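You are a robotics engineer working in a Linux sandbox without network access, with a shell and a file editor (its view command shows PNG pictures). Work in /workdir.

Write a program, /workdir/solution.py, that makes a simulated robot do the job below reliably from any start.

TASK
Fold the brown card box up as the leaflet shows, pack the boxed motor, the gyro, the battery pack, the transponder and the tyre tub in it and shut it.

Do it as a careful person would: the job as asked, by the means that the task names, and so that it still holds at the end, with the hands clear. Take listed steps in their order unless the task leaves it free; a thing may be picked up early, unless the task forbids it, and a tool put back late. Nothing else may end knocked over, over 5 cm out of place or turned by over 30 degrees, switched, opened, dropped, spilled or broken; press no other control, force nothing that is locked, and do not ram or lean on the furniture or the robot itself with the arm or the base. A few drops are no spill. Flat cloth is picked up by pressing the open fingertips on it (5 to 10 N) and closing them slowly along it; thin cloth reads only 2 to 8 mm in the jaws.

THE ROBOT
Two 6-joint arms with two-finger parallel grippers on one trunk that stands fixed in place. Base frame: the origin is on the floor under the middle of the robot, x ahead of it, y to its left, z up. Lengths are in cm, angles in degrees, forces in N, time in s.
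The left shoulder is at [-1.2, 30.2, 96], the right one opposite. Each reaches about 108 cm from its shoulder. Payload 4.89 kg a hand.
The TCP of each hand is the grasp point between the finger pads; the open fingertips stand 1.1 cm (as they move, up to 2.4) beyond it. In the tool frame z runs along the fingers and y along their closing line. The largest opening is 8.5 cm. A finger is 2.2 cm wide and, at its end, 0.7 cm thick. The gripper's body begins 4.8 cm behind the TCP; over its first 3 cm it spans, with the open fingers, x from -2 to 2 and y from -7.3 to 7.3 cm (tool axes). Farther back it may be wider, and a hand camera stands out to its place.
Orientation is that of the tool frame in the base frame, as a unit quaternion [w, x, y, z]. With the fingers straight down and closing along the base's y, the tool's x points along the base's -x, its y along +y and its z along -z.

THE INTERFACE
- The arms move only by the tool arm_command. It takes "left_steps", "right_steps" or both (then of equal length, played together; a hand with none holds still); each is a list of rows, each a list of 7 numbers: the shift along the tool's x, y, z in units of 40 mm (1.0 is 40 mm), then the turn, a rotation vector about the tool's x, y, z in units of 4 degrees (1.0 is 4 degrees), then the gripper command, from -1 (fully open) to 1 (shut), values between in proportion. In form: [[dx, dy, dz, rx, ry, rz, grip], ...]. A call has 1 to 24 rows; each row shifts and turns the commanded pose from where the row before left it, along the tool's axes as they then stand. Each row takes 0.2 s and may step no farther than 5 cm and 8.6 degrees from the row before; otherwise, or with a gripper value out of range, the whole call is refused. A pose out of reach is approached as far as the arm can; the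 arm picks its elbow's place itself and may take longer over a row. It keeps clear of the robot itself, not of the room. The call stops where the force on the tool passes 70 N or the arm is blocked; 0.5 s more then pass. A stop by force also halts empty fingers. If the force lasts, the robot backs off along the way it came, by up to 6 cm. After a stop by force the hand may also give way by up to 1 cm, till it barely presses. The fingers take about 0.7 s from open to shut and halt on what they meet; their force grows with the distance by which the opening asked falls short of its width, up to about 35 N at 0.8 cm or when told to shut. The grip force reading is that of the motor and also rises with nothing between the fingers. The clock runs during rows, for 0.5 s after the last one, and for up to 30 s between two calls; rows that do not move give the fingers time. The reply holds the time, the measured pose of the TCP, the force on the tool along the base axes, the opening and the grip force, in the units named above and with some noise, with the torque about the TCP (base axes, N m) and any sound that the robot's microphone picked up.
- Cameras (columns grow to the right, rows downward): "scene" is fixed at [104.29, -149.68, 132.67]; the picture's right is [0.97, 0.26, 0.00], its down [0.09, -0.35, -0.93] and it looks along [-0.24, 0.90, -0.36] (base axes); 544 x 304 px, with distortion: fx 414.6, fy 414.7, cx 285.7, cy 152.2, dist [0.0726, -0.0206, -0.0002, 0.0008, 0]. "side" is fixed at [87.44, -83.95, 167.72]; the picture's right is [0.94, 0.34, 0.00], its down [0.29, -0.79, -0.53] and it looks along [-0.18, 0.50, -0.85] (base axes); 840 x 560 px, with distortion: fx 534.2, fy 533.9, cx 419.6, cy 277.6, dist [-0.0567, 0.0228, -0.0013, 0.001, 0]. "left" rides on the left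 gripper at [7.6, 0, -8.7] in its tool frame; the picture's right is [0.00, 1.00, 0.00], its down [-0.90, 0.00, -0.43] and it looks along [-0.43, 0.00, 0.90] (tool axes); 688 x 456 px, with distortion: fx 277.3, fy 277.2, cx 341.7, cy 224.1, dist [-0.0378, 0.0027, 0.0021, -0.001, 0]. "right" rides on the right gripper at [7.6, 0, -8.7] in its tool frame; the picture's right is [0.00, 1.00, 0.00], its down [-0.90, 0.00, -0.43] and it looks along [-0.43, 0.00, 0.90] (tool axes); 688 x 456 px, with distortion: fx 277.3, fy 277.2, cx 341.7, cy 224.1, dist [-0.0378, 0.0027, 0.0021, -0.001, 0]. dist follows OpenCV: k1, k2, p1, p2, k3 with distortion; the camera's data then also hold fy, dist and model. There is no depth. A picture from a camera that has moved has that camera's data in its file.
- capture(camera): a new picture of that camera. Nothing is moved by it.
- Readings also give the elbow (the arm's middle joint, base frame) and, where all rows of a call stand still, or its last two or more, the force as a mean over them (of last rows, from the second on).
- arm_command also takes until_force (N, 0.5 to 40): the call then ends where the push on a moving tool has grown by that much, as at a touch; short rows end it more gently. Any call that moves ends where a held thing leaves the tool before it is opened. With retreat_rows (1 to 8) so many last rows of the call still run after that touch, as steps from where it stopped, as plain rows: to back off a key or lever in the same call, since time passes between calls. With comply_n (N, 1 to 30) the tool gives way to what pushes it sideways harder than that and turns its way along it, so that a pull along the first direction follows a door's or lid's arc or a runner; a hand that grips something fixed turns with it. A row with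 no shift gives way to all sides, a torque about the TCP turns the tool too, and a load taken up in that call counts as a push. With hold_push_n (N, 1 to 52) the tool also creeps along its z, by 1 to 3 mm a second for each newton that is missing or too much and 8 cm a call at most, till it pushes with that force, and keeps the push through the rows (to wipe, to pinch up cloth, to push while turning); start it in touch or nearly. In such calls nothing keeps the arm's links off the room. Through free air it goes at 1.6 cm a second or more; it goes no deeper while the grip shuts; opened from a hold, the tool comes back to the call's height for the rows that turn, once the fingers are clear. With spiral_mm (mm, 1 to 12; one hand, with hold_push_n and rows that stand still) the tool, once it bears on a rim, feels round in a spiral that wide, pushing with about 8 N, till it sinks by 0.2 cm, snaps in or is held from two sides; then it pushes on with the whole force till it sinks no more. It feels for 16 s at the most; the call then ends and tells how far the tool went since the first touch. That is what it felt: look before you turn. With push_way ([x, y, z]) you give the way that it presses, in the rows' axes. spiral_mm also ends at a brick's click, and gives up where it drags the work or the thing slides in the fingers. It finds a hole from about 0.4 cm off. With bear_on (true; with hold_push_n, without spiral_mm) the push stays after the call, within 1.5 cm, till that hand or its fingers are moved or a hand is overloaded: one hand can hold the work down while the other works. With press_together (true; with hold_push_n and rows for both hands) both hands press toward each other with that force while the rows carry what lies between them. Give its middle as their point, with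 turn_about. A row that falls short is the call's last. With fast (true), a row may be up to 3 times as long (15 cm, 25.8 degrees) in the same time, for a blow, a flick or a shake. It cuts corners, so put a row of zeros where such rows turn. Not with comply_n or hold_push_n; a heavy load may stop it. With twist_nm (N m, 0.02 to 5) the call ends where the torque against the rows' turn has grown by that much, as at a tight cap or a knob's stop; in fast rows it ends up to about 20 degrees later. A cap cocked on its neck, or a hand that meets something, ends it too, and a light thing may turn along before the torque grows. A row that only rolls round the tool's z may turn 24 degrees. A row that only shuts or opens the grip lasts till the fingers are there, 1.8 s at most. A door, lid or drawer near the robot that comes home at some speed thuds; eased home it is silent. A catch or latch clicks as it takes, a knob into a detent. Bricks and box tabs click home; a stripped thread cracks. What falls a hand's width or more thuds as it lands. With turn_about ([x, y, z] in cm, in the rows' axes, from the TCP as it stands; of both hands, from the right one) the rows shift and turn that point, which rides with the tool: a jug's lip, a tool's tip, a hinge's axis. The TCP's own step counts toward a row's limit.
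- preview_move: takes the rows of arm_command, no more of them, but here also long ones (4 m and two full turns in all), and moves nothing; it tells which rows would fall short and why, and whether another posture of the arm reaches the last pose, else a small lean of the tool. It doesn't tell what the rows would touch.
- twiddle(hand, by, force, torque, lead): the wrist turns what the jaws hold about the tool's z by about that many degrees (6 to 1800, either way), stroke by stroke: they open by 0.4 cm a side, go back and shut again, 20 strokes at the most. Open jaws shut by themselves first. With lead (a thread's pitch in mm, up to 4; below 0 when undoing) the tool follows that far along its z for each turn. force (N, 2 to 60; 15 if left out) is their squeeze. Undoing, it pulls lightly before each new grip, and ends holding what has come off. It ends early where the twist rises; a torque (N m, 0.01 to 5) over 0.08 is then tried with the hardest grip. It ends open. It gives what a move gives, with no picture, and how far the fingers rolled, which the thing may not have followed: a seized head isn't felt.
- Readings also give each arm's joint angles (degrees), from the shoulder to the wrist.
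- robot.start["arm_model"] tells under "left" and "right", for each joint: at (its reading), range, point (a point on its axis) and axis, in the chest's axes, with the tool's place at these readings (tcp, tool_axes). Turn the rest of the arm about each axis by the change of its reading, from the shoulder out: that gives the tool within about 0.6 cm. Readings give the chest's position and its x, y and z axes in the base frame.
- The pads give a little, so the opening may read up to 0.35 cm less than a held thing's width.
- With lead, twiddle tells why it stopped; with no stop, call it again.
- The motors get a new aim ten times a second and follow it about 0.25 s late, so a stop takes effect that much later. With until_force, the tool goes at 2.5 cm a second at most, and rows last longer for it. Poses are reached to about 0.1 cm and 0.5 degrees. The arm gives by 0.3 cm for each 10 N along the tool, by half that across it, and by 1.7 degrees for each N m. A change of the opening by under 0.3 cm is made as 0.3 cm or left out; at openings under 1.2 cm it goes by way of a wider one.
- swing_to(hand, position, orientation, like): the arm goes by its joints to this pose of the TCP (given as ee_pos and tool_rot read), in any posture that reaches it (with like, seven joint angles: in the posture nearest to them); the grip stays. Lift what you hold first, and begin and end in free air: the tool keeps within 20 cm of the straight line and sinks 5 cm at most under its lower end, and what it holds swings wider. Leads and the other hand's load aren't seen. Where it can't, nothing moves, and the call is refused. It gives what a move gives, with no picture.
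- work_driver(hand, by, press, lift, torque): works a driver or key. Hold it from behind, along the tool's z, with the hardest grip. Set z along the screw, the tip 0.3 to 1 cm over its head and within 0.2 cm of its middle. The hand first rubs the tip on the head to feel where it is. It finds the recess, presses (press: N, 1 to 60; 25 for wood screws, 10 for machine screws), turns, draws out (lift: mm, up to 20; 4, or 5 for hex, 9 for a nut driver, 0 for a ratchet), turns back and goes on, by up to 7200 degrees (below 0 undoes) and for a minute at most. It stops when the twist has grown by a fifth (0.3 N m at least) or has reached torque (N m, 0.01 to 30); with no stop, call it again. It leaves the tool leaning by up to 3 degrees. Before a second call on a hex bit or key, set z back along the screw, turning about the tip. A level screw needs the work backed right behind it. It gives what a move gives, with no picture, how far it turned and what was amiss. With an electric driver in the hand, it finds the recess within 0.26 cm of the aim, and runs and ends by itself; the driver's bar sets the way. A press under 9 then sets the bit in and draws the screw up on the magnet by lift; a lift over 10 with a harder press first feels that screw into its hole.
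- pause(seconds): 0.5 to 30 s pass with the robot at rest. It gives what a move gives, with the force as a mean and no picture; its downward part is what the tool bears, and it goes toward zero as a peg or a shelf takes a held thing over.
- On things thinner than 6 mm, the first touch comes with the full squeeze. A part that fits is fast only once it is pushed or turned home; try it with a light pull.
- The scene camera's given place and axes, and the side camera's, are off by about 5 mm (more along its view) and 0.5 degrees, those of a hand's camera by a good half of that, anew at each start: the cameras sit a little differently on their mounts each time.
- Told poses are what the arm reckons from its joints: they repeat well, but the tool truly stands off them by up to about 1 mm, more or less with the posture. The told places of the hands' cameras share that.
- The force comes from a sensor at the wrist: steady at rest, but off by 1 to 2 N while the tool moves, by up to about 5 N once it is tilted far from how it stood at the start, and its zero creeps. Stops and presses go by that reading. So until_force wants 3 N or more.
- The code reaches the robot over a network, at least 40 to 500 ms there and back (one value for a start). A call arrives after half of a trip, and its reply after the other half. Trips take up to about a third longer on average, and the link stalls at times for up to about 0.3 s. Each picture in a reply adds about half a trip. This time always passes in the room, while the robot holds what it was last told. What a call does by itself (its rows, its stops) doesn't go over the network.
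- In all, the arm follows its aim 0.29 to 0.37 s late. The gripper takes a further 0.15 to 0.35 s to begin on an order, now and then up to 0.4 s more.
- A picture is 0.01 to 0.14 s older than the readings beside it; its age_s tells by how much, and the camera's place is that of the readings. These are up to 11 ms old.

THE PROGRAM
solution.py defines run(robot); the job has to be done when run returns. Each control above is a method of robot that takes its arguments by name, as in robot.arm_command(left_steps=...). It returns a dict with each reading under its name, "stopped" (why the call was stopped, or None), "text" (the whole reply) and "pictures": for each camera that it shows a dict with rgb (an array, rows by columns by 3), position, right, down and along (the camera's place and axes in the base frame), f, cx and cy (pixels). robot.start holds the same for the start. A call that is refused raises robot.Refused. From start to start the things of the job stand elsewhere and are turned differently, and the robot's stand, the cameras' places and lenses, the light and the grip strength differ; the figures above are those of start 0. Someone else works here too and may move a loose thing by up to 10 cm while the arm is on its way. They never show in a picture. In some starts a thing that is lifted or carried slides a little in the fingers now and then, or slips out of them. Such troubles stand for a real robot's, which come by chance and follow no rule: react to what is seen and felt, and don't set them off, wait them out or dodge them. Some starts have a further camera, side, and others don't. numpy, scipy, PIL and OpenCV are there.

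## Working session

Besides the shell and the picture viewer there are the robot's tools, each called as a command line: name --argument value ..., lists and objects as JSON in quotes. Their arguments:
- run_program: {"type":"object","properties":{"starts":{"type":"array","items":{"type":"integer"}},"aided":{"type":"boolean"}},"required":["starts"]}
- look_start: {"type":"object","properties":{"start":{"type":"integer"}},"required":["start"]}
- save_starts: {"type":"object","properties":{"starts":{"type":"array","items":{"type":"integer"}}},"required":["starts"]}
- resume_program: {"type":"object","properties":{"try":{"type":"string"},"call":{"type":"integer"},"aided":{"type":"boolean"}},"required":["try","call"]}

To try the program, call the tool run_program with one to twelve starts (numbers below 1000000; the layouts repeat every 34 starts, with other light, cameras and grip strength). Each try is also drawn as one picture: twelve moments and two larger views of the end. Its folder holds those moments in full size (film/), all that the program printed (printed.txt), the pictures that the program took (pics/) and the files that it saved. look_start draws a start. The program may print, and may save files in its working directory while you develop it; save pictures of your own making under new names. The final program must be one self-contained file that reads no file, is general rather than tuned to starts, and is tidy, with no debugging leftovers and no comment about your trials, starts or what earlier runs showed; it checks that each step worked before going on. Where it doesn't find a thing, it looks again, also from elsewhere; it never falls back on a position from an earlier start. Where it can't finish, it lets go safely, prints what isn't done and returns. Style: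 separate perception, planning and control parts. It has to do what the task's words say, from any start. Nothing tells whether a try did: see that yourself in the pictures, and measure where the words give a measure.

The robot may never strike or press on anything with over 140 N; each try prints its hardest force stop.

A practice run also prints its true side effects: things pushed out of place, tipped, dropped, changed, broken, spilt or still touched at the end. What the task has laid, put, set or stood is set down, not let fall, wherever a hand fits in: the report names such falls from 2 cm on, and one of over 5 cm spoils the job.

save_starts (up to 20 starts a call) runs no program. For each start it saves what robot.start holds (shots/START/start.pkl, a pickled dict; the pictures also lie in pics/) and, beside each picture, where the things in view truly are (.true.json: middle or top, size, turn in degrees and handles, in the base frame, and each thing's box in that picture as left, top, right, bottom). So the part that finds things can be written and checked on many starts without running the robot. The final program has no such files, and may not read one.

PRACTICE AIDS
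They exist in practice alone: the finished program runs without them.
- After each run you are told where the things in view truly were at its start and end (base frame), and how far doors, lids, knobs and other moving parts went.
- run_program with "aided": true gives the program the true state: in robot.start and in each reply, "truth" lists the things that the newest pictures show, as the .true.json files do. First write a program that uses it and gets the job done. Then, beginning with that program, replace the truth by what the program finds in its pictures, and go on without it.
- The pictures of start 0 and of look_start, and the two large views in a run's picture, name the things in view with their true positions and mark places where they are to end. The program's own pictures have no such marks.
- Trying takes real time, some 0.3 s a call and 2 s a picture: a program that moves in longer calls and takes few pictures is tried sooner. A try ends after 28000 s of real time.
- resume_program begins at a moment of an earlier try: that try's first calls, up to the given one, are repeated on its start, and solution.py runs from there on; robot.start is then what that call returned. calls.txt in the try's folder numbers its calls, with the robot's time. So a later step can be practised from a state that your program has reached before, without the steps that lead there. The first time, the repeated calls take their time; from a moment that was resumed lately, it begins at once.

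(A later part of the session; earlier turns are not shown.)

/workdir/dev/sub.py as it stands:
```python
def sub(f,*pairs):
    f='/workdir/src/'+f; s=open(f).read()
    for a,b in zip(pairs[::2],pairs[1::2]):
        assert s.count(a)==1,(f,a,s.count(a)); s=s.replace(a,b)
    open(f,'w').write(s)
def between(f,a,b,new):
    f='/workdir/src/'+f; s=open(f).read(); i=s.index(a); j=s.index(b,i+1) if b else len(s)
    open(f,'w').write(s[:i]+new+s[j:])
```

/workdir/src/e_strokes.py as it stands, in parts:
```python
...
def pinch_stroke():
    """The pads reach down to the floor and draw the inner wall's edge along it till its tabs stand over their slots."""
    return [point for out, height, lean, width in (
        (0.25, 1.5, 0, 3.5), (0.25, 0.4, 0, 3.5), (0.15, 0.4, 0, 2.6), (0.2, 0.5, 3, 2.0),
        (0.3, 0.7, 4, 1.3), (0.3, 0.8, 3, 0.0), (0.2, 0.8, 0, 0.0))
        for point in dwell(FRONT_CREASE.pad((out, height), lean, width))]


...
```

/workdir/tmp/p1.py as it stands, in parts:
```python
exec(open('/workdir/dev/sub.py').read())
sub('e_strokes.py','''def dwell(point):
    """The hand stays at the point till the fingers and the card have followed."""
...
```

```bash
cd /workdir; cat src/d_perception.py
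```

```text
# ======================================================================================
# Perception
# ======================================================================================

CARD_WARMTH = 0.41


class Picture:
    """A camera's picture; mount is what the camera stands off the place that the robot tells."""

    def __init__(self, camera, shot, mount=np.eye(4)):
        self.camera, self.rgb = camera, np.asarray(shot["rgb"], np.float32)
        axes = Rotation.from_matrix(np.column_stack([shot["right"], shot["down"], shot["along"]])).as_matrix()
        self.told = pose(shot["position"], axes)
        self.place = self.told @ mount
        self.lens = np.array([[shot["f"], 0, shot["cx"]], [0, shot.get("fy", shot["f"]), shot["cy"]], [0, 0, 1]])
        self.distortion = np.array(shot.get("dist", np.zeros(5)), float)
        self.tone = np.log(cv2.GaussianBlur(self.rgb, (0, 0), 0.8) + 6)
        red, green, blue = np.moveaxis(self.tone, -1, 0)
        self.warmth, self.lit = 2 * red - green - blue, self.tone.max(-1) > np.log(75)

    @property
    def eye(self):
        return self.place[:3, 3]

    def project(self, points, place=None):
        """The pixels of points in the base frame; NaN for those far outside the view."""
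        place = self.place if place is None else place
        x, y, depth = np.moveaxis((points - place[:3, 3]) @ place[:3, :3], -1, 0)
        depth = np.where((depth > 1) & (x * x + y * y < 5 * depth * depth), depth, np.nan)
        x, y = x / depth, y / depth
        k1, k2, p1, p2, k3 = self.distortion
        square = x * x + y * y
        scale = 1 + square * (k1 + square * (k2 + square * k3)) + 2 * (p1 * y + p2 * x)
        return np.stack([x * scale + p2 * square, y * scale + p1 * square], -1) * self.lens.diagonal()[:2] + self.lens[:2, 2]

    def on_level(self, pixels, height):
        """Where the rays through pixels meet the level plane at this height."""
        flat = cv2.undistortPoints(np.float64(pixels).reshape(-1, 1, 2), self.lens, self.distortion)[:, 0]
        rays = np.column_stack([flat, np.ones(len(flat))]) @ self.place[:3, :3].T
        return self.eye + rays * ((height - self.eye[2]) / np.minimum(rays[:, 2:], -1e-3))

    def over_table(self, room, height=0.0):
        """Which pixels look at the table top, and not at the leaflet."""
        rows, columns = self.lit.shape
        grid = np.stack(np.meshgrid(np.arange(2, columns, 4), np.arange(2, rows, 4)), -1)
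        points = self.on_level(grid, room.top + height)
        sheet = hidden(self.eye, points, room.fixtures()[1:])
        mask = ((room.inside(points) > 0.5) & ~sheet).reshape(grid.shape[:2])
        return cv2.resize(np.uint8(mask), (columns, rows), interpolation=cv2.INTER_NEAREST) > 0

    def table_warmth(self, region):
        """The table's warmth, from the two humps that it and the card make among the region's pixels."""
        bins = np.arange(-0.6, 1.4, 0.01)
        counts = np.histogram(self.warmth[region & self.lit], bins)[0] + 1e-3
        humps = np.sqrt(np.convolve(counts, cv2.getGaussianKernel(31, 4)[:, 0], "same"))
        pairs = humps + np.roll(humps, -round(CARD_WARMTH * 100))
        return bins[np.argmax(pairs * np.exp(-(bins[:-1] - 0.18) ** 2 / 0.5))]

    def colour(self, room):
        """Each pixel's colour against the table's, as a complex number: its angle is the hue, its size the vividness."""
        region = self.over_table(room)
        plain = region & self.lit & (np.abs(self.warmth - self.table_warmth(region)) < 0.08)
        colour = self.warmth + 1j * 3 ** 0.5 * (self.tone[..., 1] - self.tone[..., 2])
        return colour - colour[plain].mean() if plain.sum() > 200 else colour * 0

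    def cardness(self, room):
        """1 where the card lies before the table, -1 on the bare table (less in deep shade), 0 where it cannot be told."""
        region = self.over_table(room) & self.lit
        share = (self.warmth - self.table_warmth(region)) / CARD_WARMTH
        green, plain = self.tone[..., 1], region & (np.abs(share) < 0.2)
        shaded = green < (np.percentile(green[plain], 70) if plain.any() else 0) + np.log(0.62)
        return np.float32(np.clip(4 * share - 2, np.where(shaded, -0.7, -1), 1) * (region & (share > -1) & (share < 2.6)))


def sample(image, pixels):
    """The image's values at pixels; NaN outside it."""
    flat = np.float32(np.nan_to_num(pixels, nan=-9)).reshape(-1, 2)
    padded = np.resize(flat, (len(flat) // 1000 + 1, 1000, 2))
    values = cv2.remap(np.float32(image), padded, None, cv2.INTER_LINEAR, borderValue=(np.nan,) * 4)
    return values.reshape(-1, *image.shape[2:])[:len(flat)].reshape(*pixels.shape[:-1], *image.shape[2:])


def hidden(eye, points, blocks, short=0.0):
    """Which points lie behind one of the blocks, by more than short, when seen from eye."""
    result = np.zeros(len(points), bool)
    ends = 1 - short / np.linalg.norm(points - eye, axis=1)
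    for place, half in blocks:
        start, rays = (eye - place[:3, 3]) @ place[:3, :3], (points - eye) @ place[:3, :3] + 1e-12
        first, second = (-half - start) / rays, (half - start) / rays
        enters, leaves = np.minimum(first, second).max(1), np.maximum(first, second).min(1)
        result |= (enters < leaves) & (enters > 0) & (enters < ends)
    return result


def across(picture, points, directions):
    """The pixels of points on edges, and the picture's directions across these edges."""
    pixels = picture.project(points)
    along = picture.project(points + 0.1 * directions) - pixels
    return pixels, along[..., ::-1] * (1, -1) / (np.linalg.norm(along, axis=-1, keepdims=True) + 1e-9)


def contrast(picture, points, directions):
    """How plainly an edge runs through each point, from 0 to 1; NaN where the point is not in sight."""
    pixels, normals = across(picture, points, directions)
    tones = sample(picture.tone, pixels[..., None, :] + np.arange(-2.5, 3)[:, None] * normals[..., None, :])
    steps = np.abs(tones[..., 2:, :] - tones[..., :-2, :]).max((-1, -2))
    return np.where(tones.max((-1, -2)) > np.log(60), np.tanh(steps / 0.25), np.nan)


def nearest_drop(image, pixels, normals, reach):
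    """Along each normal, where the image falls off most steeply, and by how much."""
    offsets = np.arange(-reach - 2, reach + 2.1, 0.5)
    values = sample(image, pixels[:, None] + offsets[:, None] * normals[:, None])
    drops = np.nan_to_num(values[:, :-6] - values[:, 6:])
    weights = np.maximum(drops - 0.6 * drops.max(1, keepdims=True), 0)
    weights *= np.abs(np.arange(drops.shape[1]) - drops.argmax(1)[:, None]) <= 4
    found = weights @ offsets[3:-3] / (weights.sum(1) + 1e-9)
    return pixels + found[:, None] * normals, drops.max(1)


def best_place(place, points, scores, spans, steps):
    """Of the places on a grid of shifts and turns about place, that where the points score best."""
    along, aside, angles = (np.linspace(-span, span, 1 + 2 * round(span / step)) for span, step in zip(spans, steps))
    shifts = np.array(list(itertools.product(along, aside, [0])))
    best = (-np.inf, None)
    for angle in angles:
        found = scores(carry(place, shifts.reshape(-1, *[1] * (points.ndim - 1), 3) + points @ turn(Z, angle).T))
        if found.max() > best[0]:
            best = (found.max(), (*shifts[found.argmax(), :2], angle))
    return moved_on_table(place, best[1])


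# ---- the table and the leaflet ---------------------------------------------------------

def paleness(picture):
    return picture.tone[..., 1] - 0.8 * picture.warmth


def find_table(pictures):
    """The table's frame, from the pale rectangle of its size that stands out best in a view from above."""
    span = np.arange(-160.0, 161.0)
    points = np.stack([*np.meshgrid(span, span), np.full((len(span),) * 2, TABLE_HEIGHT)], -1)
    rims = np.zeros(points.shape[:2])
    for picture in pictures:
        pixels = picture.project(points)
        seen = np.where(sample(picture.lit, pixels) > 0.9, sample(paleness(picture), pixels), np.nan)
        slopes = np.nan_to_num(np.gradient(seen))
        slopes /= np.linalg.norm(slopes, axis=0) + 0.1
        rims -= np.gradient(slopes[0], axis=0) + np.gradient(slopes[1], axis=1)
    best = (-np.inf, None)
    for angle in np.arange(-180.0, 180.0):
        turned = cv2.warpAffine(rims, cv2.getRotationMatrix2D((160, 160), angle, 1), rims.shape)
        scores = cv2.boxFilter(turned, -1, (int(Room.LENGTH), int(Room.DEPTH)), anchor=(0, 0))[160:210, 80:220]
        row, column = np.unravel_index(scores.argmax(), scores.shape)
        if scores.max() > best[0]:
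            best = (scores.max(), pose(TABLE_HEIGHT * Z, turn(Z, angle)) @ pose((column - 80.5, row - 0.5, 0)))
    return refine_table(pictures, best[1])


def refine_table(pictures, table):
    """Fits the table's front edge and ends as the cameras above the table top show them."""
    corners = [(0, 0, 0), (Room.LENGTH, 0, 0), (Room.LENGTH, Room.DEPTH, 0), (0, Room.DEPTH, 0)]
    rim, directions = border(corners, 1.0)
    outward = np.cross(directions, Z)
    for reach in (14, 6, 3):
        marks = []
        for picture in pictures:
            behind = ((carry(np.linalg.inv(table), picture.eye) - rim) * outward).sum(1) < 0
            used = behind & (outward[:, 1] < 0.5) & (outward[:, 0] < 0.5)
            pixels, normals = across(picture, carry(table, rim[used]), directions[used] @ table[:3, :3].T)
            found, drops = nearest_drop(paleness(picture), pixels, -normals, reach)
            fine = (drops > 0.2) & (sample(picture.lit, found - 3 * normals) > 0.5)
            marks.append((picture, rim[used][fine], found[fine], normals[fine]))

        def misfit(change):
            return np.concatenate([change / 20, *(
                np.nan_to_num(((picture.project(carry(moved_on_table(table, change), points)) - found) * normals).sum(1))
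                for picture, points, found, normals in marks)])

        table = moved_on_table(table, least_squares(misfit, np.zeros(3), loss="cauchy", f_scale=reach / 3).x)
    return table


def find_leaflet(pictures, table):
    """The foot of the leaflet: a sheet, whiter than the table, that leans toward the wall."""
    width, height = Room.LEAFLET_SIZE
    rim, directions = border([(-width / 2, 0, 0), (width / 2, 0, 0), (width / 2, 0, height), (-width / 2, 0, height)], 1.5)
    margin = np.cross(directions, -Y)
    sheet = np.stack([rim - 0.6 * margin, rim + 0.9 * margin])[:, rim[:, 2] < 12] @ turn(X, -Room.LEAFLET_LEAN).T
    foot = table @ pose((Room.LENGTH / 2, 0.68 * Room.DEPTH, 0))
    paper = [np.where(picture.lit, np.clip(-picture.colour(Room(table, foot)).imag / 0.15, 0, 1), np.nan)
             for picture in pictures]

    def scores(points):
        pairs = [sample(image, picture.project(points)) for picture, image in zip(pictures, paper)]
        return sum(np.nan_to_num(pair[:, 0] - pair[:, 1]).sum(1) for pair in pairs)

    for spans, steps in (((26, 8, 12), (1.3, 1.0, 3.0)), ((1.5, 1.5, 3), (0.5, 0.3, 1.0))):
        foot = best_place(foot, sheet, scores, spans, steps)
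    return foot


def find_room(pictures):
    table = find_table(pictures)
    return Room(table, find_leaflet(pictures, table))


# ---- the box ---------------------------------------------------------------------------

def card_scores(pictures, images):
    """Scores rows of points by how many of them are seen on card rather than on the bare table."""
    def scores(points):
        return sum(np.nan_to_num(sample(image, picture.project(points))).sum(-1) for picture, image in zip(pictures, images))
    return scores


def outline_marks(picture, cardness, box, reach):
    """Points of the box that stand out against the table, with the pixels at which the picture shows them."""
    motions, covered, rims = box.motions(), np.zeros(cardness.shape, np.uint8), []
    for name, panel in PANELS.items():
        points, directions = panel.rim
        faces = carry(motions[name], np.stack([points - CREASE_HEIGHT * Z, points + CREASE_HEIGHT * Z]))
        pixels, normals = across(picture, faces, directions @ motions[name][:3, :3].T)
        rims.append((faces, pixels, normals[0]))
        known = pixels[np.isfinite(pixels).all(-1)]
        if len(known):
            cv2.fillConvexPoly(covered, cv2.convexHull(np.int32(16 * known)), 1, shift=4)
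    faces, pixels, normals = (np.concatenate(column, -2) for column in zip(*rims))
    normals *= np.sign(sample(covered, pixels.mean(0) - 5 * normals) - sample(covered, pixels.mean(0) + 5 * normals))[:, None]
    outer = np.int64(((pixels[1] - pixels[0]) * normals).sum(1) > 0), np.arange(len(normals))
    points, pixels = faces[outer], pixels[outer]
    found, _ = nearest_drop(picture.warmth, pixels, normals, reach)
    fine = ((sample(covered, pixels + 2 * normals) < 0.5) & (sample(cardness, found + 3.5 * normals) < -0.5)
            & (sample(cardness, found - 4 * normals) > 0.5))
    return carry(np.linalg.inv(box.place), points[fine]), found[fine], normals[fine]


def fit_box(pictures, images, box, doubt=1.0, mounts=None):
    """Moves the box, whose place has this doubt, till its outline lies on the pictures'.

    Returns it and how many points bear it out. With mounts, a dict by camera, the cameras' own errors are
    fitted too, and written into it.
    """
    cameras = sorted({picture.camera for picture in pictures}) if mounts is not None else []
    spread = np.array([doubt, doubt, 2 * doubt, 0.7] + [0.3] * 6 * len(cameras))
    change, start = np.zeros(len(spread)), box.place

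    def mounts_after(change):
        return {camera: pose(error[:3], Rotation.from_rotvec(error[3:], degrees=True).as_matrix())
                for camera, error in zip(cameras, change[4:].reshape(-1, 6))}

    def misses(change):
        place, errors = moved_on_table(start, change), mounts_after(change)
        for picture, (points, found, normals) in zip(pictures, marks):
            pixels = picture.project(carry(place, points), picture.told @ errors[picture.camera] if cameras else None)
            yield np.nan_to_num(((pixels - found) * normals).sum(1) + change[3]) / (1 + 0.7 * points[:, 2])

    def misfit(change, scale):
        return np.concatenate([change / spread, *(
            np.sign(miss) * scale * np.sqrt(np.log1p((miss / scale) ** 2) / (3 + len(miss) / 15)) for miss in misses(change))])

    for reach in (24, 12, 5, 3):
        marks = [outline_marks(picture, image, box, reach) for picture, image in zip(pictures, images)]
        change = least_squares(misfit, change, args=(reach / 3,)).x
        box = box.at(moved_on_table(start, change))
        if cameras:
            mounts.update(mounts_after(change))
            for picture in pictures:
                picture.place = picture.told @ mounts[picture.camera]
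    return box, sum(int((np.abs(miss) < 1.5).sum()) for miss in misses(change))


def agreement(pictures, images, box):
    """How many points of the table show card under the box, and how many give the lie to the box's place."""
    dots = box.dots()
    under = dots[dots[:, 2] < box.place[2, 3] + 1.0]
    around = carry(box.place, list(itertools.product(np.arange(-22.0, 23, 2), np.arange(-26.0, 39, 2), [0])))
    grown = [(place, half + 1.2) for place, half in box.blocks()]
    right = wrong = 0
    for picture, image in zip(pictures, images):
        seen = sample(image, picture.project(under))
        beside = sample(image, picture.project(around[~hidden(picture.eye, around, grown)]))
        right, wrong = right + (seen > 0.5).sum(), wrong + (seen < -0.8).sum() + (beside > 0.8).sum()
    return right, wrong


def box_is_seen(pictures, images, box):
    right, wrong = agreement(pictures, images, box)
    return right > max(12, 8 * wrong)


def track_box(pictures, room, box):
    """The box as the pictures show it near its last place, or None if it is not there."""
    images = [picture.cardness(room) for picture in pictures]
    box, support = fit_box(pictures, images, box, 0.3)
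    return box if support > 30 and box_is_seen(pictures, images, box) else None


def has_moved(picture, room, box):
    """Whether the picture gives the lie to the box's place."""
    images = [picture.cardness(room)]
    right, wrong = agreement([picture], images, box)
    fitted, support = fit_box([picture], images, box)
    return wrong > 3 + 0.02 * right or (support > 30 and gap(fitted.place, box.place)[0] > 1.2)


def calibrate(pictures, room, box, mounts):
    """Fits the box and the hand cameras' errors together; returns the box and whether the pictures bear it out."""
    images, fitted = [picture.cardness(room) for picture in pictures], {}
    box, support = fit_box(pictures, images, box, mounts=fitted)
    seen = support > 100 and box_is_seen(pictures, images, box)
    if seen:
        mounts.update(fitted)
    return box, seen


def find_box(pictures, room, folds):
    """The box with these folds, wherever it is on the table, or None."""
    images = [picture.cardness(room) for picture in pictures]
    scores, dots = card_scores(pictures, images), Box(np.eye(4), folds).dots()
    middle = (dots.min(0) + dots.max(0)) / 2 * (1, 1, 0)
    place = best_place(room.table @ pose((Room.LENGTH / 2, 0.38 * Room.DEPTH, 0)), dots[::2] - middle, scores,
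                       (42, 18, 180), (3, 3, 10))
    fits = []
    for angle in (0, 180):
        near = best_place(moved_on_table(place, (0, 0, angle)), dots - middle, scores, (4, 4, 10), (0.8, 0.8, 2))
        fits.append(fit_box(pictures, images, Box(near @ pose(-middle), folds)))
    box, support = max(fits, key=lambda fit: fit[1])
    return box if support > 40 and box_is_seen(pictures, images, box) else None


def fold_state(pictures, room, box, name, outcomes):
    """That one of the outcomes for which the pictures best bear out the panel and all that hangs on it."""
    moving, images = hanging_on(name), [picture.cardness(room) for picture in pictures]

    def score(folds):
        folded, total = box.folded(folds), 0.0
        motions, blocks = folded.motions(), folded.blocks()
        edges = np.concatenate([carry(motions[each], PANELS[each].free_rim[0]) for each in moving])
        along = np.concatenate([PANELS[each].free_rim[1] @ motions[each][:3, :3].T for each in moving])
        dots = np.concatenate([carry(motions[each], PANELS[each].dots) for each in moving])
        for picture, image in zip(pictures, images):
            plain = np.where(hidden(picture.eye, edges, blocks, 0.8), np.nan, contrast(picture, edges, along))
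            total += np.nansum(plain - 0.45) / len(edges) - (sample(image, picture.project(dots)) < -0.8).mean()
        return total

    return max(outcomes, key=score)


# ---- the parts -------------------------------------------------------------------------

def colour_blobs(picture, room, part):
    """The pixels of each patch of the part's colour that stands by itself over the table."""
    colour, region = picture.colour(room), picture.over_table(room, part.size[2] / 2)
    hue = np.angle(colour, deg=True) % 360
    region &= (hue > part.hues[0]) & (hue < part.hues[1]) & (picture.tone.max(-1) > np.log(45))
    likeness = (colour * np.exp(-1j * np.radians(np.mean(part.hues)))).real
    pixels_per_cm = picture.lens[0, 0] / (picture.eye[2] - room.top)
    joint, ring = (cv2.getStructuringElement(cv2.MORPH_ELLIPSE, (3 + 2 * int(reach * pixels_per_cm),) * 2)
                   for reach in (0.35, 0.9))
    for share in (1.0, 0.6):
        mask = region & (likeness > share * part.vividness)
        _, labels, stats, _ = cv2.connectedComponentsWithStats(cv2.dilate(np.uint8(mask), joint))
        areas = stats[:, cv2.CC_STAT_AREA] / pixels_per_cm ** 2
        for label in np.flatnonzero((areas > 2) & (areas < 90)):
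            patch = labels == label
            around = (cv2.dilate(np.uint8(patch), ring) > 0) & ~patch
            if (picture.lit & (likeness < 0.45 * np.median(likeness[patch & mask])))[around].mean() > 0.75:
                yield np.argwhere(patch & mask)[:, ::-1]


def find_part(picture, room, part, level=0.0):
    """The place of the part's foot and by how much it may be off, or None."""
    ways = np.array([heading(angle)[:2] for angle in range(0, 360, 15)])
    best = (None, np.inf)
    for blob in colour_blobs(picture, room, part):
        extent = (blob @ ways.T).max(0)
        middle = picture.on_level(blob.mean(0), room.top + level + part.size[2] / 2)[0]
        scale = np.dot(middle - picture.eye, picture.place[:3, 2]) / picture.lens[0, 0]
        start = pose((*middle[:2], room.top + level))

        def misfit(change):
            pixels = picture.project(carry(moved_on_table(start, change), part.corners))
            return np.nan_to_num((pixels @ ways.T).max(0) - extent, nan=99) * scale

        for angle in (0, 45, 90, 135):
            fit = least_squares(misfit, (0, 0, angle), x_scale=(1, 1, 20), max_nfev=20)
            doubt = np.sqrt(np.mean(fit.fun ** 2)) + scale
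            if doubt < min(best[1], 0.5 + 1.5 * scale):
                best = (moved_on_table(start, fit.x), doubt)
    return best if np.isfinite(best[1]) else None


def find_parts(pictures, room, parts):
    """The places of those parts that the pictures show, each from the picture that shows it best."""
    sightings = {part: list(filter(None, (find_part(picture, room, part) for picture in pictures))) for part in parts}
    return {part: min(seen, key=lambda sighting: sighting[1])[0] for part, seen in sightings.items() if seen}
```

```bash
cd /workdir; cat dev/rs.sh dev/res.py dev/e3.py dev/e4.py dev/w.py dev/lg.sh dev/mk.sh; ls runs | tail -15
```

```text
#!/bin/bash
cd /workdir/dev; python res.py "$@" && ./mk.sh dev/w.py dev/_res.py $EXTRA
"""dev/res.py run call nsteps_done [dx dy dyaw] [stop_after_n] -> dev/_res.py"""
from tl import *
import re
run,call,done=sys.argv[1],int(sys.argv[2]),int(sys.argv[3]); err=eval(sys.argv[4]) if len(sys.argv)>4 else (0,0,0); stop=int(sys.argv[5]) if len(sys.argv)>5 else 99
st=int(run.split('start')[1]); room=trueroom(st); state={}
chain=[run]
while os.path.exists(f'/workdir/runs/{chain[0]}/parent'): chain.insert(0,open(f'/workdir/runs/{chain[0]}/parent').read().split()[0])
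mo={}
for k,r in enumerate(chain):
    off=int(open(f'/workdir/runs/{r}/parent').read().split()[1]) if k else 0
    lim=int(open(f'/workdir/runs/{chain[k+1]}/parent').read().split()[1]) if k+1<len(chain) else call
    for l in open(f'/workdir/runs/{r}/truth.jsonl'):
        n,T=json.loads(l)
        if n<=lim:
            for t in T: state[t['name']]=t
    for c,t,q in re.findall(r"'(left|right)': \(array\(\[(.*?)\]\), array\(\[(.*?)\]\)",open(f'/workdir/runs/{r}/log.txt').read()): mo[c]=mount(eval(t),eval(q)).tolist()
P=lambda n:pose([*state[n]['centre'][:2],74],turn(Z,state[n]['yaw']))
box=moved_on_table(P('brown card box'),-np.array(err,float))
parts={p.name:P(p.name).tolist() for p in PARTS}
open('/workdir/dev/_res.py','w').write(f'''
_S['calls']={call}
find_room=lambda p:Room(np.array({room.table.tolist()}),np.array({room.leaflet.tolist()}))
_ji2=Job.__init__
def _ji3(s,robot):
    robot.start.setdefault('pictures',{{}}); _ji2(s,robot); s.mounts={{c:np.array(M) for c,M in {mo}.items()}}
    folds={{}}
    for step in s.steps[:{done}]: folds.update(step.result)
    s.box=Box(np.array({box.tolist()}),folds); s.steps=s.steps[{done}:]
    for p in PARTS:
        M=np.array({parts}[p.name]); R=np.linalg.inv(s.box.place)@M
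        if abs(R[0,3])<9 and abs(R[1,3])<7: s.packed[p]=shifted(R,CARD*Z)
        else: s.loose[p]=M
Job.__init__=_ji3
Job.settle_in=lambda s:None
_fold=Job.fold
def _fold2(s):
    if len(FOLDING)+1-len(s.steps)>={stop}: raise SystemExit
    _fold(s)
Job.fold=_fold2
_run2=run
def run(robot):
    open('parent','w').write('{run} {call}')
    try: _run2(robot)
    except SystemExit: pass
''')
def staged(arms,hand,place,rolled,path,marks,names,cams,**kw):
    path=placed(path,place,rolled); i=0
    for j in marks:
        arms.follow(hand,path[i:j],wait=2,**kw); i=j; A={}
        for c in cams:
            arms.look(c); A.update(_angles())
            if all(n in A for n in names): break
        inv=np.linalg.inv(place); P=inv@arms.place(hand); w=arms.width(hand); t=tip_length(w)
        pads=sorted([carry(P,(0,s*w/2,t))[1:] for s in(1,-1)],key=lambda p:p[0]); b=_S['truth'].get('brown card box')
        log(j,[A.get(n) for n in names],'pads',*pads,'lean %.0f'%np.degrees(np.arctan2(P[1,2],-P[2,2])),'err',(P-inv@path[j-1].place)[1:3,3],'F',(inv[:3,:3]@arms.force(hand)).round(0),'w',w,'g',arms.readings[hand+'_grasp_force'],'box',carry(inv,b['centre'])[:2] if b else '')
FW=['front wall','wall top','inner wall']
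def _go(s):
    arms=s.arms; arms.aim['left'].width=OPEN; path=roll_over_stroke()+pinch_stroke(); n=len(path)
    arms.aim['right']=Waypoint(shifted(arms.place('right'),-1.25*Z),0.)
    staged(arms,'left',s.box.place,False,path,[25,29,33,37,41,45,49],FW,['right','left'],step=.5,angle=3)
    arms.grip('left',3.); arms.look('right'); log(_angles())
Job.do_all=_go; Hands.withdraw=lambda s:None
import json as _json, time as _time, traceback as _tb
np.set_printoptions(precision=2, suppress=True, linewidth=200)
_L=open('log.txt','a'); _S={'calls':0,'truth':{},'job':None,'clock':0}
def log(*a): _L.write(f"[{_S['calls']} {_S['clock']:.0f}s] "+' '.join(map(str,a))+'\n'); _L.flush()
_print=print
def print(*a): _print(f"[{_S['calls']}]",*a); log('PRINT',*a)
def _angles(): return {t['name'].replace('brown card box ',''):round(t['now']) for t in _S.get('now',[]) if 'now' in t}
def _boxerr(box):
    b=_S['truth'].get('brown card box')
    if not b or box is None: return ''
    return f"boxerr {carry(np.linalg.inv(box.place),b['centre'])[:2]} {wrapped(b['yaw']-bearing(box.place[:3,0])):.1f}"
def _rel(job,p):
    M=np.linalg.inv(job.room.table)@p; return f"({M[0,3]:.1f},{M[1,3]:.1f},{bearing(M[:3,0]):.0f})"
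def _wrap(owner,name,before=None,after=None):
    f=getattr(owner,name) if not isinstance(owner,dict) else owner[name]
    def g(*a,**k):
        if before: log(name,before(*a,**k))
        t=_time.process_time()
        try: r=f(*a,**k)
        except Trouble as e: log(name,'TROUBLE',e); raise
        if after: log(name,'->',after(r,*a,**k),f'cpu{_time.process_time()-t:.0f}')
        return r
    if isinstance(owner,dict): owner[name]=g
    else: setattr(owner,name,g)
def _parterr(part,place):
    t=_S['truth'].get(part.name)
    return f"{part.name} err {np.array(t['centre'][:2])-place[:2,3]} {wrapped(t['yaw']-bearing(place[:3,0]),180):.0f}" if t else part.name
_G=globals()
_wrap(Job,'survey',None,lambda r,j,*a,**k:_boxerr(j.box)+' at '+_rel(j,j.box.place)+' '+'; '.join(_parterr(p,q) for p,q in j.loose.items()))
_wrap(Job,'check_place',None,lambda r,j,h,*a,**k:h+' '+_boxerr(j.box))
_wrap(Job,'check_fold',None,lambda r,j,*a,**k:_boxerr(j.box))
_wrap(Job,'slide',lambda j,s,*a:s.hand+' from '+_rel(j,j.box.place),lambda r,j,s,*a:_rel(j,j.box.place)+_boxerr(j.box))
_wrap(Job,'settle_in',None,lambda r,j:_boxerr(j.box))
_wrap(Job,'take_up',lambda j,s:'======== '+s.title,lambda r,j,s:f"{r.hand} rolled {r.rolled} hold {r.hold.place[:3,3]} lean {np.degrees(np.arccos(min(1,-r.hold.place[2,2]))):.0f}")
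_wrap(Job,'move_part',lambda j,t,*a,**k:f"======== {t.part.name} {t.hand} lean {np.degrees(np.arccos(min(1,-t.grasp.place[2,2]))):.0f} h{t.height} {_rel(j,t.start)} > {_rel(j,t.goal)} {k}",lambda r,j,t,*a,**k:_parterr(t.part,t.goal))
_wrap(_G,'fold_state',None,lambda r,p,room,box,name,*a,**k:f"{ {k:round(v) for k,v in r.items()} } n{len(p)} truth { {k:v for k,v in _angles().items() if v} }")
_wrap(Hands,'pinch_home',None,lambda r,*a:r)
_wrap(_G,'plan_place',None,lambda r,room,box,steps,*a:f"{len(steps)} steps "+(_rel(_S['job'],r[0]) if r else 'none'))
_wrap(_G,'calibrate',None,lambda r,p,room,box,mo:f"n{len(p)} {r[1]} "+_boxerr(r[0])+str({c:(M[:3,3],turn_between(np.eye(4),M)) for c,M in mo.items()}))
_wrap(_G,'find_part',None,lambda r,pic,room,part,*a,**k:pic.camera+' '+(_parterr(part,r[0])+f' doubt {r[1]:.2f}' if r else part.name+' none'))
_wrap(Hands,'lift_edge',None,lambda r,s,h,c,place,*a:f"felt {(np.linalg.inv(place)@r)[:2,3]}")
_wrap(Arms,'press',None,lambda r,s,h,way,force,unl,*a,**k:f"{h} {r} want {force} got {-np.dot(s.force(h)-unl,way):.1f}")
_wrap(Arms,'grip',None,lambda r,s,h,w,*a,**k:f"{h} {w:.1f} got {s.width(h)}")
_init=Job.__init__
def _ji(s,robot): _S['job']=s; _init(s,robot)
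Job.__init__=_ji
_run=run
def _spy(robot):
    for nm in('arm_command','capture'):
        def f(_o=getattr(robot,nm),_n=nm,**k):
            r=_o(**k); _S['calls']+=1; _S['clock']=r.get('clock',_S['clock'])
            if _n=='capture':
                _S['now']=r.get('truth') or []
                for t in _S['now']: _S['truth'][t['name']]=t
                open('truth.jsonl','a').write(_json.dumps([_S['calls'],_S['now']])+'\n')
            else:
                fs={h:np.round(r[h+'_force'],0) for h in HANDS if k.get(h+'_steps')}
                if r['stopped']: log('STOP',r['stopped'][:150],fs)
                elif any(np.linalg.norm(v)>45 for v in fs.values()): log('FORCE',fs)
                for l in r['text'].split('\n'):
                    if not re.match(r'(left|right)[_ ](ee_pos|tool_rot|mean|force|torque|width|grasp|joint|elbow)|chest|clock|hardest|stops so|truth',l) and len(l)>3 and not r['stopped']: log('TXT',l[:150])
            return r
        setattr(robot,nm,f)
def run(robot):
    _spy(robot)
    try: _run(robot)
    except Exception: log(_tb.format_exc()); raise
    log('END cpu',_time.process_time())
#!/bin/bash
# dev/lg.sh run [from] [to]
awk -v a=${2:-0} -v b=${3:-99999} '{n=substr($1,2)+0; if (substr($1,1,1)!="[" || (n>=a && n<=b)) print}' /workdir/runs/$1/log.txt | grep -v "find_part\|press -> .* True" | sed 's/ cpu[0-2]$//; s/stopped in //; s/the commanded pose.*{/{/; s/array//g; s/'"'"'//g' | cut -c1-${W:-230}
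#!/bin/bash
cd /workdir; python - "$@" <<'P'
import sys,glob
open('solution.py','w').write('\n\n'.join(open(f).read() for f in sorted(glob.glob('src/*.py'))+sys.argv[1:]))
P
044_start0
044_start20
044_start4
045_start0
046_start4
047_start4
048_start4
049_start4
050_start4
051_start4
052_start4
053_start4
054_start4
055_start4
056_start4
```

```bash
cd /workdir; for r in 053 055 056; do echo == $r; W=260 dev/lg.sh ${r}_start4 | grep -v "^.*TXT" ; grep -h "heard" runs/${r}_start4/log.txt; done
```

```text
== 053
[238 685s] STOP row 8 (left hand): the held thing left the tool; {left: ([-0.,  0.,  2.])}
[242 696s] 50 [89, 97, 62] pads [-7.6   0.38] [-4.92  0.38] lean 0 err [ 0.04 -0.05] F [ 2. -1. -5.] w 2.68 g 5.7 box [-0.01 -0.02]
[244 698s] 54 [89, 88, 75] pads [-7.65  0.34] [-5.26  0.48] lean 3 err [ 0.13 -0.17] F [ 1.  3. -5.] w 2.4 g 12.6 box [-0.02 -0.12]
[246 701s] 58 [89, 78, 90] pads [-7.76  0.52] [-5.85  0.67] lean 4 err [ 0.23 -0.16] F [-0.  7. -5.] w 1.92 g 20.1 box [-0.03 -0.22]
[248 704s] 62 [90, 70, 108] pads [-7.99  0.55] [-6.87  0.6 ] lean 3 err [ 0.29 -0.2 ] F [ 0.  8. -7.] w 1.12 g 22.4 box [-0.06 -0.42]
[250 706s] 66 [90, 71, 109] pads [-7.98  0.62] [-7.06  0.61] lean -0 err [ 0.09 -0.16] F [-0.  3. -6.] w 0.92 g 17.3 box [-0.06 -0.42]
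[251 711s] grip -> left 3.0 got 3.04
[252 711s] {inner wall: 96, front wall: 90, wall top: 83, back wall: 0, right front ear: 90, left front ear: 90, right back ear: 93, left back ear: 93, right side: 90}
[252 711s] PRINT The box is folded, packed and shut.
[252 711s] END cpu 0.766000526
[251 711s] TXT heard: click, click
== 055
[237 684s] STOP row 24 (left hand): the held thing left the tool; {left: ([-1.,  0.,  4.])}
[240 688s] 25 [88, 98, 49] pads [-7.62  1.52] [-4.07  1.54] lean 0 err [0.05 0.02] F [-1.  1.  3.] w 3.55 g 0.9 box [-0.01  0.29]
[242 691s] 29 [89, 98, 54] pads [-7.62  0.37] [-4.07  0.39] lean 0 err [ 0.05 -0.03] F [1. 3. 2.] w 3.55 g 2.0 box [-0.01  0.29]
[244 693s] 33 [89, 98, 61] pads [-7.35  0.21] [-4.67  0.23] lean 0 err [ 0.22 -0.18] F [ 0.  6. -0.] w 2.68 g 3.6 box [-0.02  0.19]
[245 695s] STOP row 3 (left hand): the held thing left the tool; {left: ([-1., -1.,  1.])}
[248 699s] 37 [89, 89, 74] pads [-7.49  0.18] [-5.1   0.32] lean 3 err [ 0.29 -0.33] F [ 0.  4. -0.] w 2.4 g 11.7 box [-0.03  0.09]
[250 702s] 41 [89, 76, 93] pads [-7.5   0.37] [-5.67  0.52] lean 5 err [ 0.44 -0.31] F [-0.  8. -5.] w 1.84 g 14.8 box [-0.05 -0.01]
[252 704s] 45 [90, 70, 109] pads [-7.71  0.32] [-6.63  0.38] lean 3 err [ 0.53 -0.43] F [ 0. 14. -6.] w 1.08 g 24.8 box [ 0.02 -0.22]
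[254 707s] 49 [90, 74, 106] pads [-7.73  0.37] [-6.81  0.38] lean 0 err [ 0.33 -0.4 ] F [-1.  7. -7.] w 0.92 g 21.4 box [ 0.02 -0.22]
[255 710s] grip -> left 3.0 got 3.04
[256 710s] {front wall: 90, inner wall: 95, wall top: 84, back wall: 0, right front ear: 90, left front ear: 90, right back ear: 93, left back ear: 93, right side: 90}
[256 710s] PRINT The box is folded, packed and shut.
[256 710s] END cpu 0.695392312
[255 710s] TXT heard: click, click
== 056
[237 683s] STOP row 24 (left hand): the held thing left the tool; {left: ([2., 1., 4.])}
[240 688s] 25 [91, 99, 41] pads [-7.81  1.77] [-4.17  1.75] lean -0 err [-0.07  0.24] F [-0. -3.  6.] w 3.64 g 2.5 box [-0.01 -0.26]
[242 691s] 29 [90, 99, 47] pads [-7.8   0.59] [-4.13  0.56] lean -0 err [-0.05  0.15] F [-0. -2.  6.] w 3.67 g 4.3 box [-0.01 -0.26]
[244 693s] 33 [90, 98, 59] pads [-7.81  0.45] [-4.98  0.44] lean -0 err [-0.14  0.03] F [-0. -4.  2.] w 2.83 g 7.8 box [-0.01 -0.26]
[246 696s] 37 [89, 96, 63] pads [-7.83  0.43] [-5.25  0.56] lean 3 err [ 0.07 -0.09] F [-3.  0.  2.] w 2.59 g 19.4 box [-0.01 -0.26]
[248 698s] 41 [89, 84, 81] pads [-7.9   0.45] [-5.75  0.62] lean 4 err [ 0.21 -0.23] F [-1.  4. -2.] w 2.16 g 20.9 box [-0.02 -0.36]
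[250 701s] 45 [89, 79, 89] pads [-8.12  0.49] [-6.2   0.63] lean 4 err [ 0.48 -0.24] F [-2. 13.  0.] w 1.92 g 20.3 box [ 0.05 -0.58]
[252 703s] 49 [89, 78, 91] pads [-8.12  0.59] [-6.28  0.62] lean 1 err [ 0.35 -0.18] F [2. 9. 1.] w 1.84 g 19.1 box [ 0.05 -0.58]
[253 706s] grip -> left 3.0 got 3.04
[254 706s] {inner wall: 92, front wall: 89, wall top: 77, back wall: 0, left front ear: 90, right front ear: 90, right back ear: 93, left back ear: 93, right side: 91}
[254 706s] PRINT The box is folded, packed and shut.
[254 706s] END cpu 0.70363141
```

```bash
cd /workdir; python - <<'E'
exec(open('/workdir/dev/sub.py').read())
sub('e_strokes.py','''        (0.25, 1.5, 0, 3.5), (0.25, 0.4, 0, 3.5), (0.15, 0.4, 0, 2.6), (0.2, 0.5, 3, 2.0),
        (0.3, 0.7, 4, 1.3), (0.3, 0.8, 3, 0.0), (0.2, 0.8, 0, 0.0))''','''        (0.25, 1.5, 0, 3.6), (0.25, 0.35, 0, 3.6), (0.15, 0.35, 0, 2.6), (0.2, 0.5, 4, 2.0),
        (0.3, 0.8, 7, 1.1), (0.3, 1.0, 4, 0.0), (0.2, 1.05, 0, 0.0))''')
E
EXTRA="dev/e3.py dev/e4.py" dev/rs.sh 046_start4 235 7 "(-0.12,-0.37,0)"; ls -la solution.py
```

```text
-rw-r--r-- 1 agent agent 112998 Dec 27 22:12 solution.py
```

resume_program --try "046_start4" --call 235 --aided true

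```text
start 4: the program ran to its end; ended at 714 s after 23 calls; force stops 0; side effects: parcel is still touched; picture: runs/057_start4/film.png
truly, at the start (base frame, cm): brown card box middle [75.1, 33.1, 74.1], turned 99.0 degrees; boxed motor middle [94.5, 22.4, 75.2], turned 107.0 degrees; brown card box inside top [74.9, 33.1, 74.3], turned 99.0 degrees; gyro middle [104.6, 30.8, 75.0], turned -155.0 degrees; battery pack middle [108.6, 56.4, 75.2], turned -29.0 degrees; transponder middle [36.6, 42.4, 75.0], turned 0.0 degrees; tyre tub middle [35.2, 32.6, 75.1], turned -156.0 degrees; brown card box right lid wing middle [53.9, 41.2, 74.1], turned to 0.0 degrees (shut 90.0, open 0.0); brown card box lid flap middle [47.0, 28.9, 74.1], turned to 0.0 degrees (shut 90.0, open 0.0); card box leaflet middle [70.0, 57.0, 88.5], turned 0.0 degrees; brown card box right back ear middle [63.5, 43.7, 74.1], turned to 0.0 degrees (shut 90.0, open 0.0); brown card box lid middle [55.9, 30.3, 74.1], turned to 0.0 degrees (shut 90.0, open 0.0); brown card box left lid wing middle [57.2, 19.2, 74.1], turned to 0.0 degrees (shut 90.0, open 0.0); brown card box left back ear middle [67.1, 19.6, 74.1], turned to 0.0 degrees (shut 90.0, open 0.0); brown card box back wall middle [65.2, 31.7, 74.1], turned to -0.0 degrees (shut 90.0, open 0.0)
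truly, at the end (base frame, cm): brown card box middle [64.7, 23.4, 74.1], turned 98.0 degrees; boxed motor middle [94.5, 22.4, 75.2], turned 107.0 degrees; brown card box inside top [64.5, 23.3, 74.3], turned 98.0 degrees; gyro middle [104.6, 30.8, 75.0], turned -155.0 degrees; battery pack middle [108.6, 56.4, 75.2], turned -29.0 degrees; tyre tub middle [29.0, 34.2, 75.1], turned -156.0 degrees; brown card box inner wall middle [71.4, 24.3, 76.8], turned to 95.8 degrees (shut 90.0, open 0.0); brown card box front wall middle [72.1, 24.4, 76.7], turned to 89.5 degrees (shut 90.0, open 0.0); brown card box wall top middle [71.7, 24.4, 79.3], turned to 83.4 degrees (shut 90.0, open 0.0); brown card box back wall middle [54.8, 21.9, 74.1], turned to 0.2 degrees (shut 90.0, open 0.0); brown card box left front ear middle [72.7, 17.7, 76.7], turned to 89.6 degrees (shut 90.0, open 0.0); brown card box right front ear middle [70.8, 31.0, 76.7], turned to 89.6 degrees (shut 90.0, open 0.0); brown card box right back ear middle [56.9, 29.0, 76.7], turned to 92.9 degrees (shut 90.0, open 0.0); brown card box left back ear middle [58.8, 15.6, 76.7], turned to 92.8 degrees (shut 90.0, open 0.0); brown card box right side middle [63.3, 32.9, 76.7], turned to 90.8 degrees (shut 90.0, open 0.0); brown card box left side middle [66.1, 13.8, 76.7], turned to 90.4 degrees (shut 90.0, open 0.0)
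truly, parts that move: brown card box right lid wing turns from 90 (shut) to 0 (open) degrees: 0 at the start, 0 to 0 on the way, 0 at the end; brown card box lid flap turns from 90 (shut) to 0 (open) degrees: 0 at the start, 0 to 0 on the way, 0 at the end; brown card box right back ear turns from 90 (shut) to 0 (open) degrees: 0 at the start, 0 to 93 on the way, 92.9 at the end; brown card box lid turns from 90 (shut) to 0 (open) degrees: 0 at the start, 0 to 0 on the way, 0 at the end; brown card box left lid wing turns from 90 (shut) to 0 (open) degrees: 0 at the start, 0 to 0 on the way, 0 at the end; brown card box left back ear turns from 90 (shut) to 0 (open) degrees: 0 at the start, 0 to 92.8 on the way, 92.8 at the end; brown card box back wall turns from 90 (shut) to 0 (open) degrees: -0 at the start, -0 to 0.9 on the way, 0.2 at the end; brown card box inner wall turns from 90 (shut) to 0 (open) degrees: -1 at the start, -1 to 109.2 on the way, 95.8 at the end
[258] The box is folded, packed and shut.
```

```bash
cd /workdir; W=260 dev/lg.sh 057_start4
```

```text
[237 683s] STOP row 24 (left hand): the held thing left the tool; {left: ([ 1., -1.,  6.])}
[240 688s] 25 [91, 99, 40] pads [-7.81  1.77] [-4.02  1.75] lean -0 err [-0.05  0.24] F [ 0. -3.  7.] w 3.79 g 3.1 box [-0.01 -0.28]
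[241 690s] STOP row 4 (left hand): the held thing left the tool; {left: ([0., 1., 1.])}
[244 693s] 29 [90, 99, 45] pads [-7.82  0.54] [-4.03  0.53] lean -0 err [-0.07  0.17] F [-4. -1.  3.] w 3.79 g 4.3 box [-0.01 -0.28]
[245 696s] STOP row 4 (left hand): the held thing left the tool; {left: ([-0., -1., -0.])}
[248 699s] 33 [90, 98, 60] pads [-7.82  0.34] [-5.01  0.34] lean -0 err [-0.16 -0.02] F [-0. -5.  0.] w 2.81 g 6.0 box [-0.01 -0.28]
[250 702s] 37 [89, 95, 65] pads [-7.8   0.34] [-5.22  0.52] lean 4 err [ 0.1  -0.17] F [-3. -2. -3.] w 2.59 g 16.3 box [-0.01 -0.28]
[252 704s] 41 [89, 81, 85] pads [-7.86  0.49] [-5.83  0.76] lean 7 err [ 0.29 -0.26] F [-1.  4. -5.] w 2.04 g 21.1 box [-0.01 -0.28]
[254 708s] 45 [90, 70, 106] pads [-8.04  0.66] [-6.78  0.76] lean 4 err [ 0.27 -0.26] F [-0.  6. -5.] w 1.27 g 19.1 box [ 0.06 -0.5 ]
[256 711s] 49 [90, 71, 109] pads [-8.03  0.83] [-7.11  0.82] lean -0 err [ 0.05 -0.2 ] F [-0.  0. -6.] w 0.92 g 21.1 box [ 0.06 -0.5 ]
[257 714s] TXT heard: click, click
[257 714s] grip -> left 3.0 got 3.04
[258 714s] {inner wall: 96, front wall: 90, wall top: 83, back wall: 0, left front ear: 90, right front ear: 90, right back ear: 93, left back ear: 93, right side: 91}
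[258 714s] PRINT The box is folded, packed and shut.
[258 714s] END cpu 0.680134512
```

```bash
cd /workdir; EXTRA="dev/e3.py dev/e4.py" dev/rs.sh 046_start4 235 7 "(-0.12,0.25,0)"
```

```text
(no output)
```

resume_program --try "046_start4" --call 235 --aided true

```text
start 4: the program ran to its end; ended at 706 s after 18 calls; force stops 0; side effects: parcel is still touched; picture: runs/058_start4/film.png
truly, at the start (base frame, cm): brown card box middle [75.1, 33.1, 74.1], turned 99.0 degrees; boxed motor middle [94.5, 22.4, 75.2], turned 107.0 degrees; brown card box inside top [74.9, 33.1, 74.3], turned 99.0 degrees; gyro middle [104.6, 30.8, 75.0], turned -155.0 degrees; battery pack middle [108.6, 56.4, 75.2], turned -29.0 degrees; transponder middle [36.6, 42.4, 75.0], turned 0.0 degrees; tyre tub middle [35.2, 32.6, 75.1], turned -156.0 degrees; brown card box right lid wing middle [53.9, 41.2, 74.1], turned to 0.0 degrees (shut 90.0, open 0.0); brown card box lid flap middle [47.0, 28.9, 74.1], turned to 0.0 degrees (shut 90.0, open 0.0); card box leaflet middle [70.0, 57.0, 88.5], turned 0.0 degrees; brown card box right back ear middle [63.5, 43.7, 74.1], turned to 0.0 degrees (shut 90.0, open 0.0); brown card box lid middle [55.9, 30.3, 74.1], turned to 0.0 degrees (shut 90.0, open 0.0); brown card box left lid wing middle [57.2, 19.2, 74.1], turned to 0.0 degrees (shut 90.0, open 0.0); brown card box left back ear middle [67.1, 19.6, 74.1], turned to 0.0 degrees (shut 90.0, open 0.0); brown card box back wall middle [65.2, 31.7, 74.1], turned to -0.0 degrees (shut 90.0, open 0.0)
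truly, at the end (base frame, cm): brown card box middle [65.0, 23.3, 74.1], turned 98.0 degrees; boxed motor middle [94.5, 22.4, 75.2], turned 107.0 degrees; brown card box inside top [64.8, 23.3, 74.3], turned 98.0 degrees; gyro middle [104.6, 30.8, 75.0], turned -155.0 degrees; battery pack middle [108.6, 56.4, 75.2], turned -29.0 degrees; tyre tub middle [29.0, 34.2, 75.1], turned -156.0 degrees; brown card box front wall middle [72.3, 24.4, 76.7], turned to 89.5 degrees (shut 90.0, open 0.0); brown card box inner wall middle [71.6, 24.3, 76.8], turned to 96.9 degrees (shut 90.0, open 0.0); brown card box wall top middle [72.0, 24.3, 79.3], turned to 82.3 degrees (shut 90.0, open 0.0); brown card box back wall middle [55.1, 21.9, 74.1], turned to 0.1 degrees (shut 90.0, open 0.0); brown card box right front ear middle [71.0, 31.0, 76.7], turned to 89.6 degrees (shut 90.0, open 0.0); brown card box left front ear middle [72.9, 17.7, 76.7], turned to 89.6 degrees (shut 90.0, open 0.0); brown card box right back ear middle [57.2, 29.1, 76.7], turned to 92.9 degrees (shut 90.0, open 0.0); brown card box left back ear middle [59.1, 15.6, 76.7], turned to 92.8 degrees (shut 90.0, open 0.0); brown card box right side middle [63.6, 32.9, 76.7], turned to 90.1 degrees (shut 90.0, open 0.0); brown card box left side middle [66.3, 13.8, 76.7], turned to 90.1 degrees (shut 90.0, open 0.0)
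truly, parts that move: brown card box right lid wing turns from 90 (shut) to 0 (open) degrees: 0 at the start, 0 to 0 on the way, 0 at the end; brown card box lid flap turns from 90 (shut) to 0 (open) degrees: 0 at the start, 0 to 0 on the way, 0 at the end; brown card box right back ear turns from 90 (shut) to 0 (open) degrees: 0 at the start, 0 to 93 on the way, 92.9 at the end; brown card box lid turns from 90 (shut) to 0 (open) degrees: 0 at the start, 0 to 0 on the way, 0 at the end; brown card box left lid wing turns from 90 (shut) to 0 (open) degrees: 0 at the start, 0 to 0 on the way, 0 at the end; brown card box left back ear turns from 90 (shut) to 0 (open) degrees: 0 at the start, 0 to 92.8 on the way, 92.8 at the end; brown card box back wall turns from 90 (shut) to 0 (open) degrees: -0 at the start, -0 to 0.8 on the way, 0.1 at the end; brown card box inner wall turns from 90 (shut) to 0 (open) degrees: -1 at the start, -1 to 109.2 on the way, 96.9 at the end
[253] The box is folded, packed and shut.
```

```bash
cd /workdir; W=260 dev/lg.sh 058_start4; dev/rs.sh 046_start4 216 7 "(-0.11,0.07,0)"
```

```text
[239 686s] 25 [88, 98, 49] pads [-7.65  1.53] [-4.01  1.55] lean 0 err [0.01 0.04] F [1. 2. 2.] w 3.64 g 2.4 box [-0.01  0.34]
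[241 689s] 29 [89, 98, 54] pads [-7.65  0.43] [-4.01  0.45] lean 0 err [0.02 0.09] F [0. 3. 2.] w 3.64 g 1.7 box [-0.01  0.34]
[243 692s] 33 [89, 98, 62] pads [-7.37  0.23] [-4.61  0.25] lean 0 err [ 0.24 -0.12] F [-0.  8.  1.] w 2.76 g 4.3 box [-0.02  0.24]
[245 695s] 37 [89, 89, 74] pads [-7.49  0.12] [-5.1   0.32] lean 5 err [ 0.28 -0.37] F [-1. 10.  0.] w 2.4 g 12.2 box [-0.05  0.04]
[247 697s] 41 [89, 72, 101] pads [-7.51  0.29] [-5.97  0.5 ] lean 8 err [ 0.38 -0.48] F [-1. 12. -6.] w 1.56 g 15.4 box [0.05 0.02]
[249 700s] 45 [90, 70, 108] pads [-7.77  0.27] [-6.62  0.35] lean 4 err [ 0.52 -0.66] F [-0. 18. -9.] w 1.15 g 26.9 box [ 0.01 -0.27]
[251 702s] 49 [90, 71, 109] pads [-7.77  0.49] [-6.85  0.49] lean 0 err [ 0.29 -0.54] F [-0. 10. -9.] w 0.92 g 21.5 box [ 0.01 -0.27]
[252 706s] TXT heard: click, click
[252 706s] grip -> left 3.0 got 3.04
[253 706s] {front wall: 90, inner wall: 97, wall top: 82, back wall: 0, right front ear: 90, left front ear: 90, right back ear: 93, left back ear: 93, right side: 90}
[253 706s] PRINT The box is folded, packed and shut.
[253 706s] END cpu 0.645344779
```

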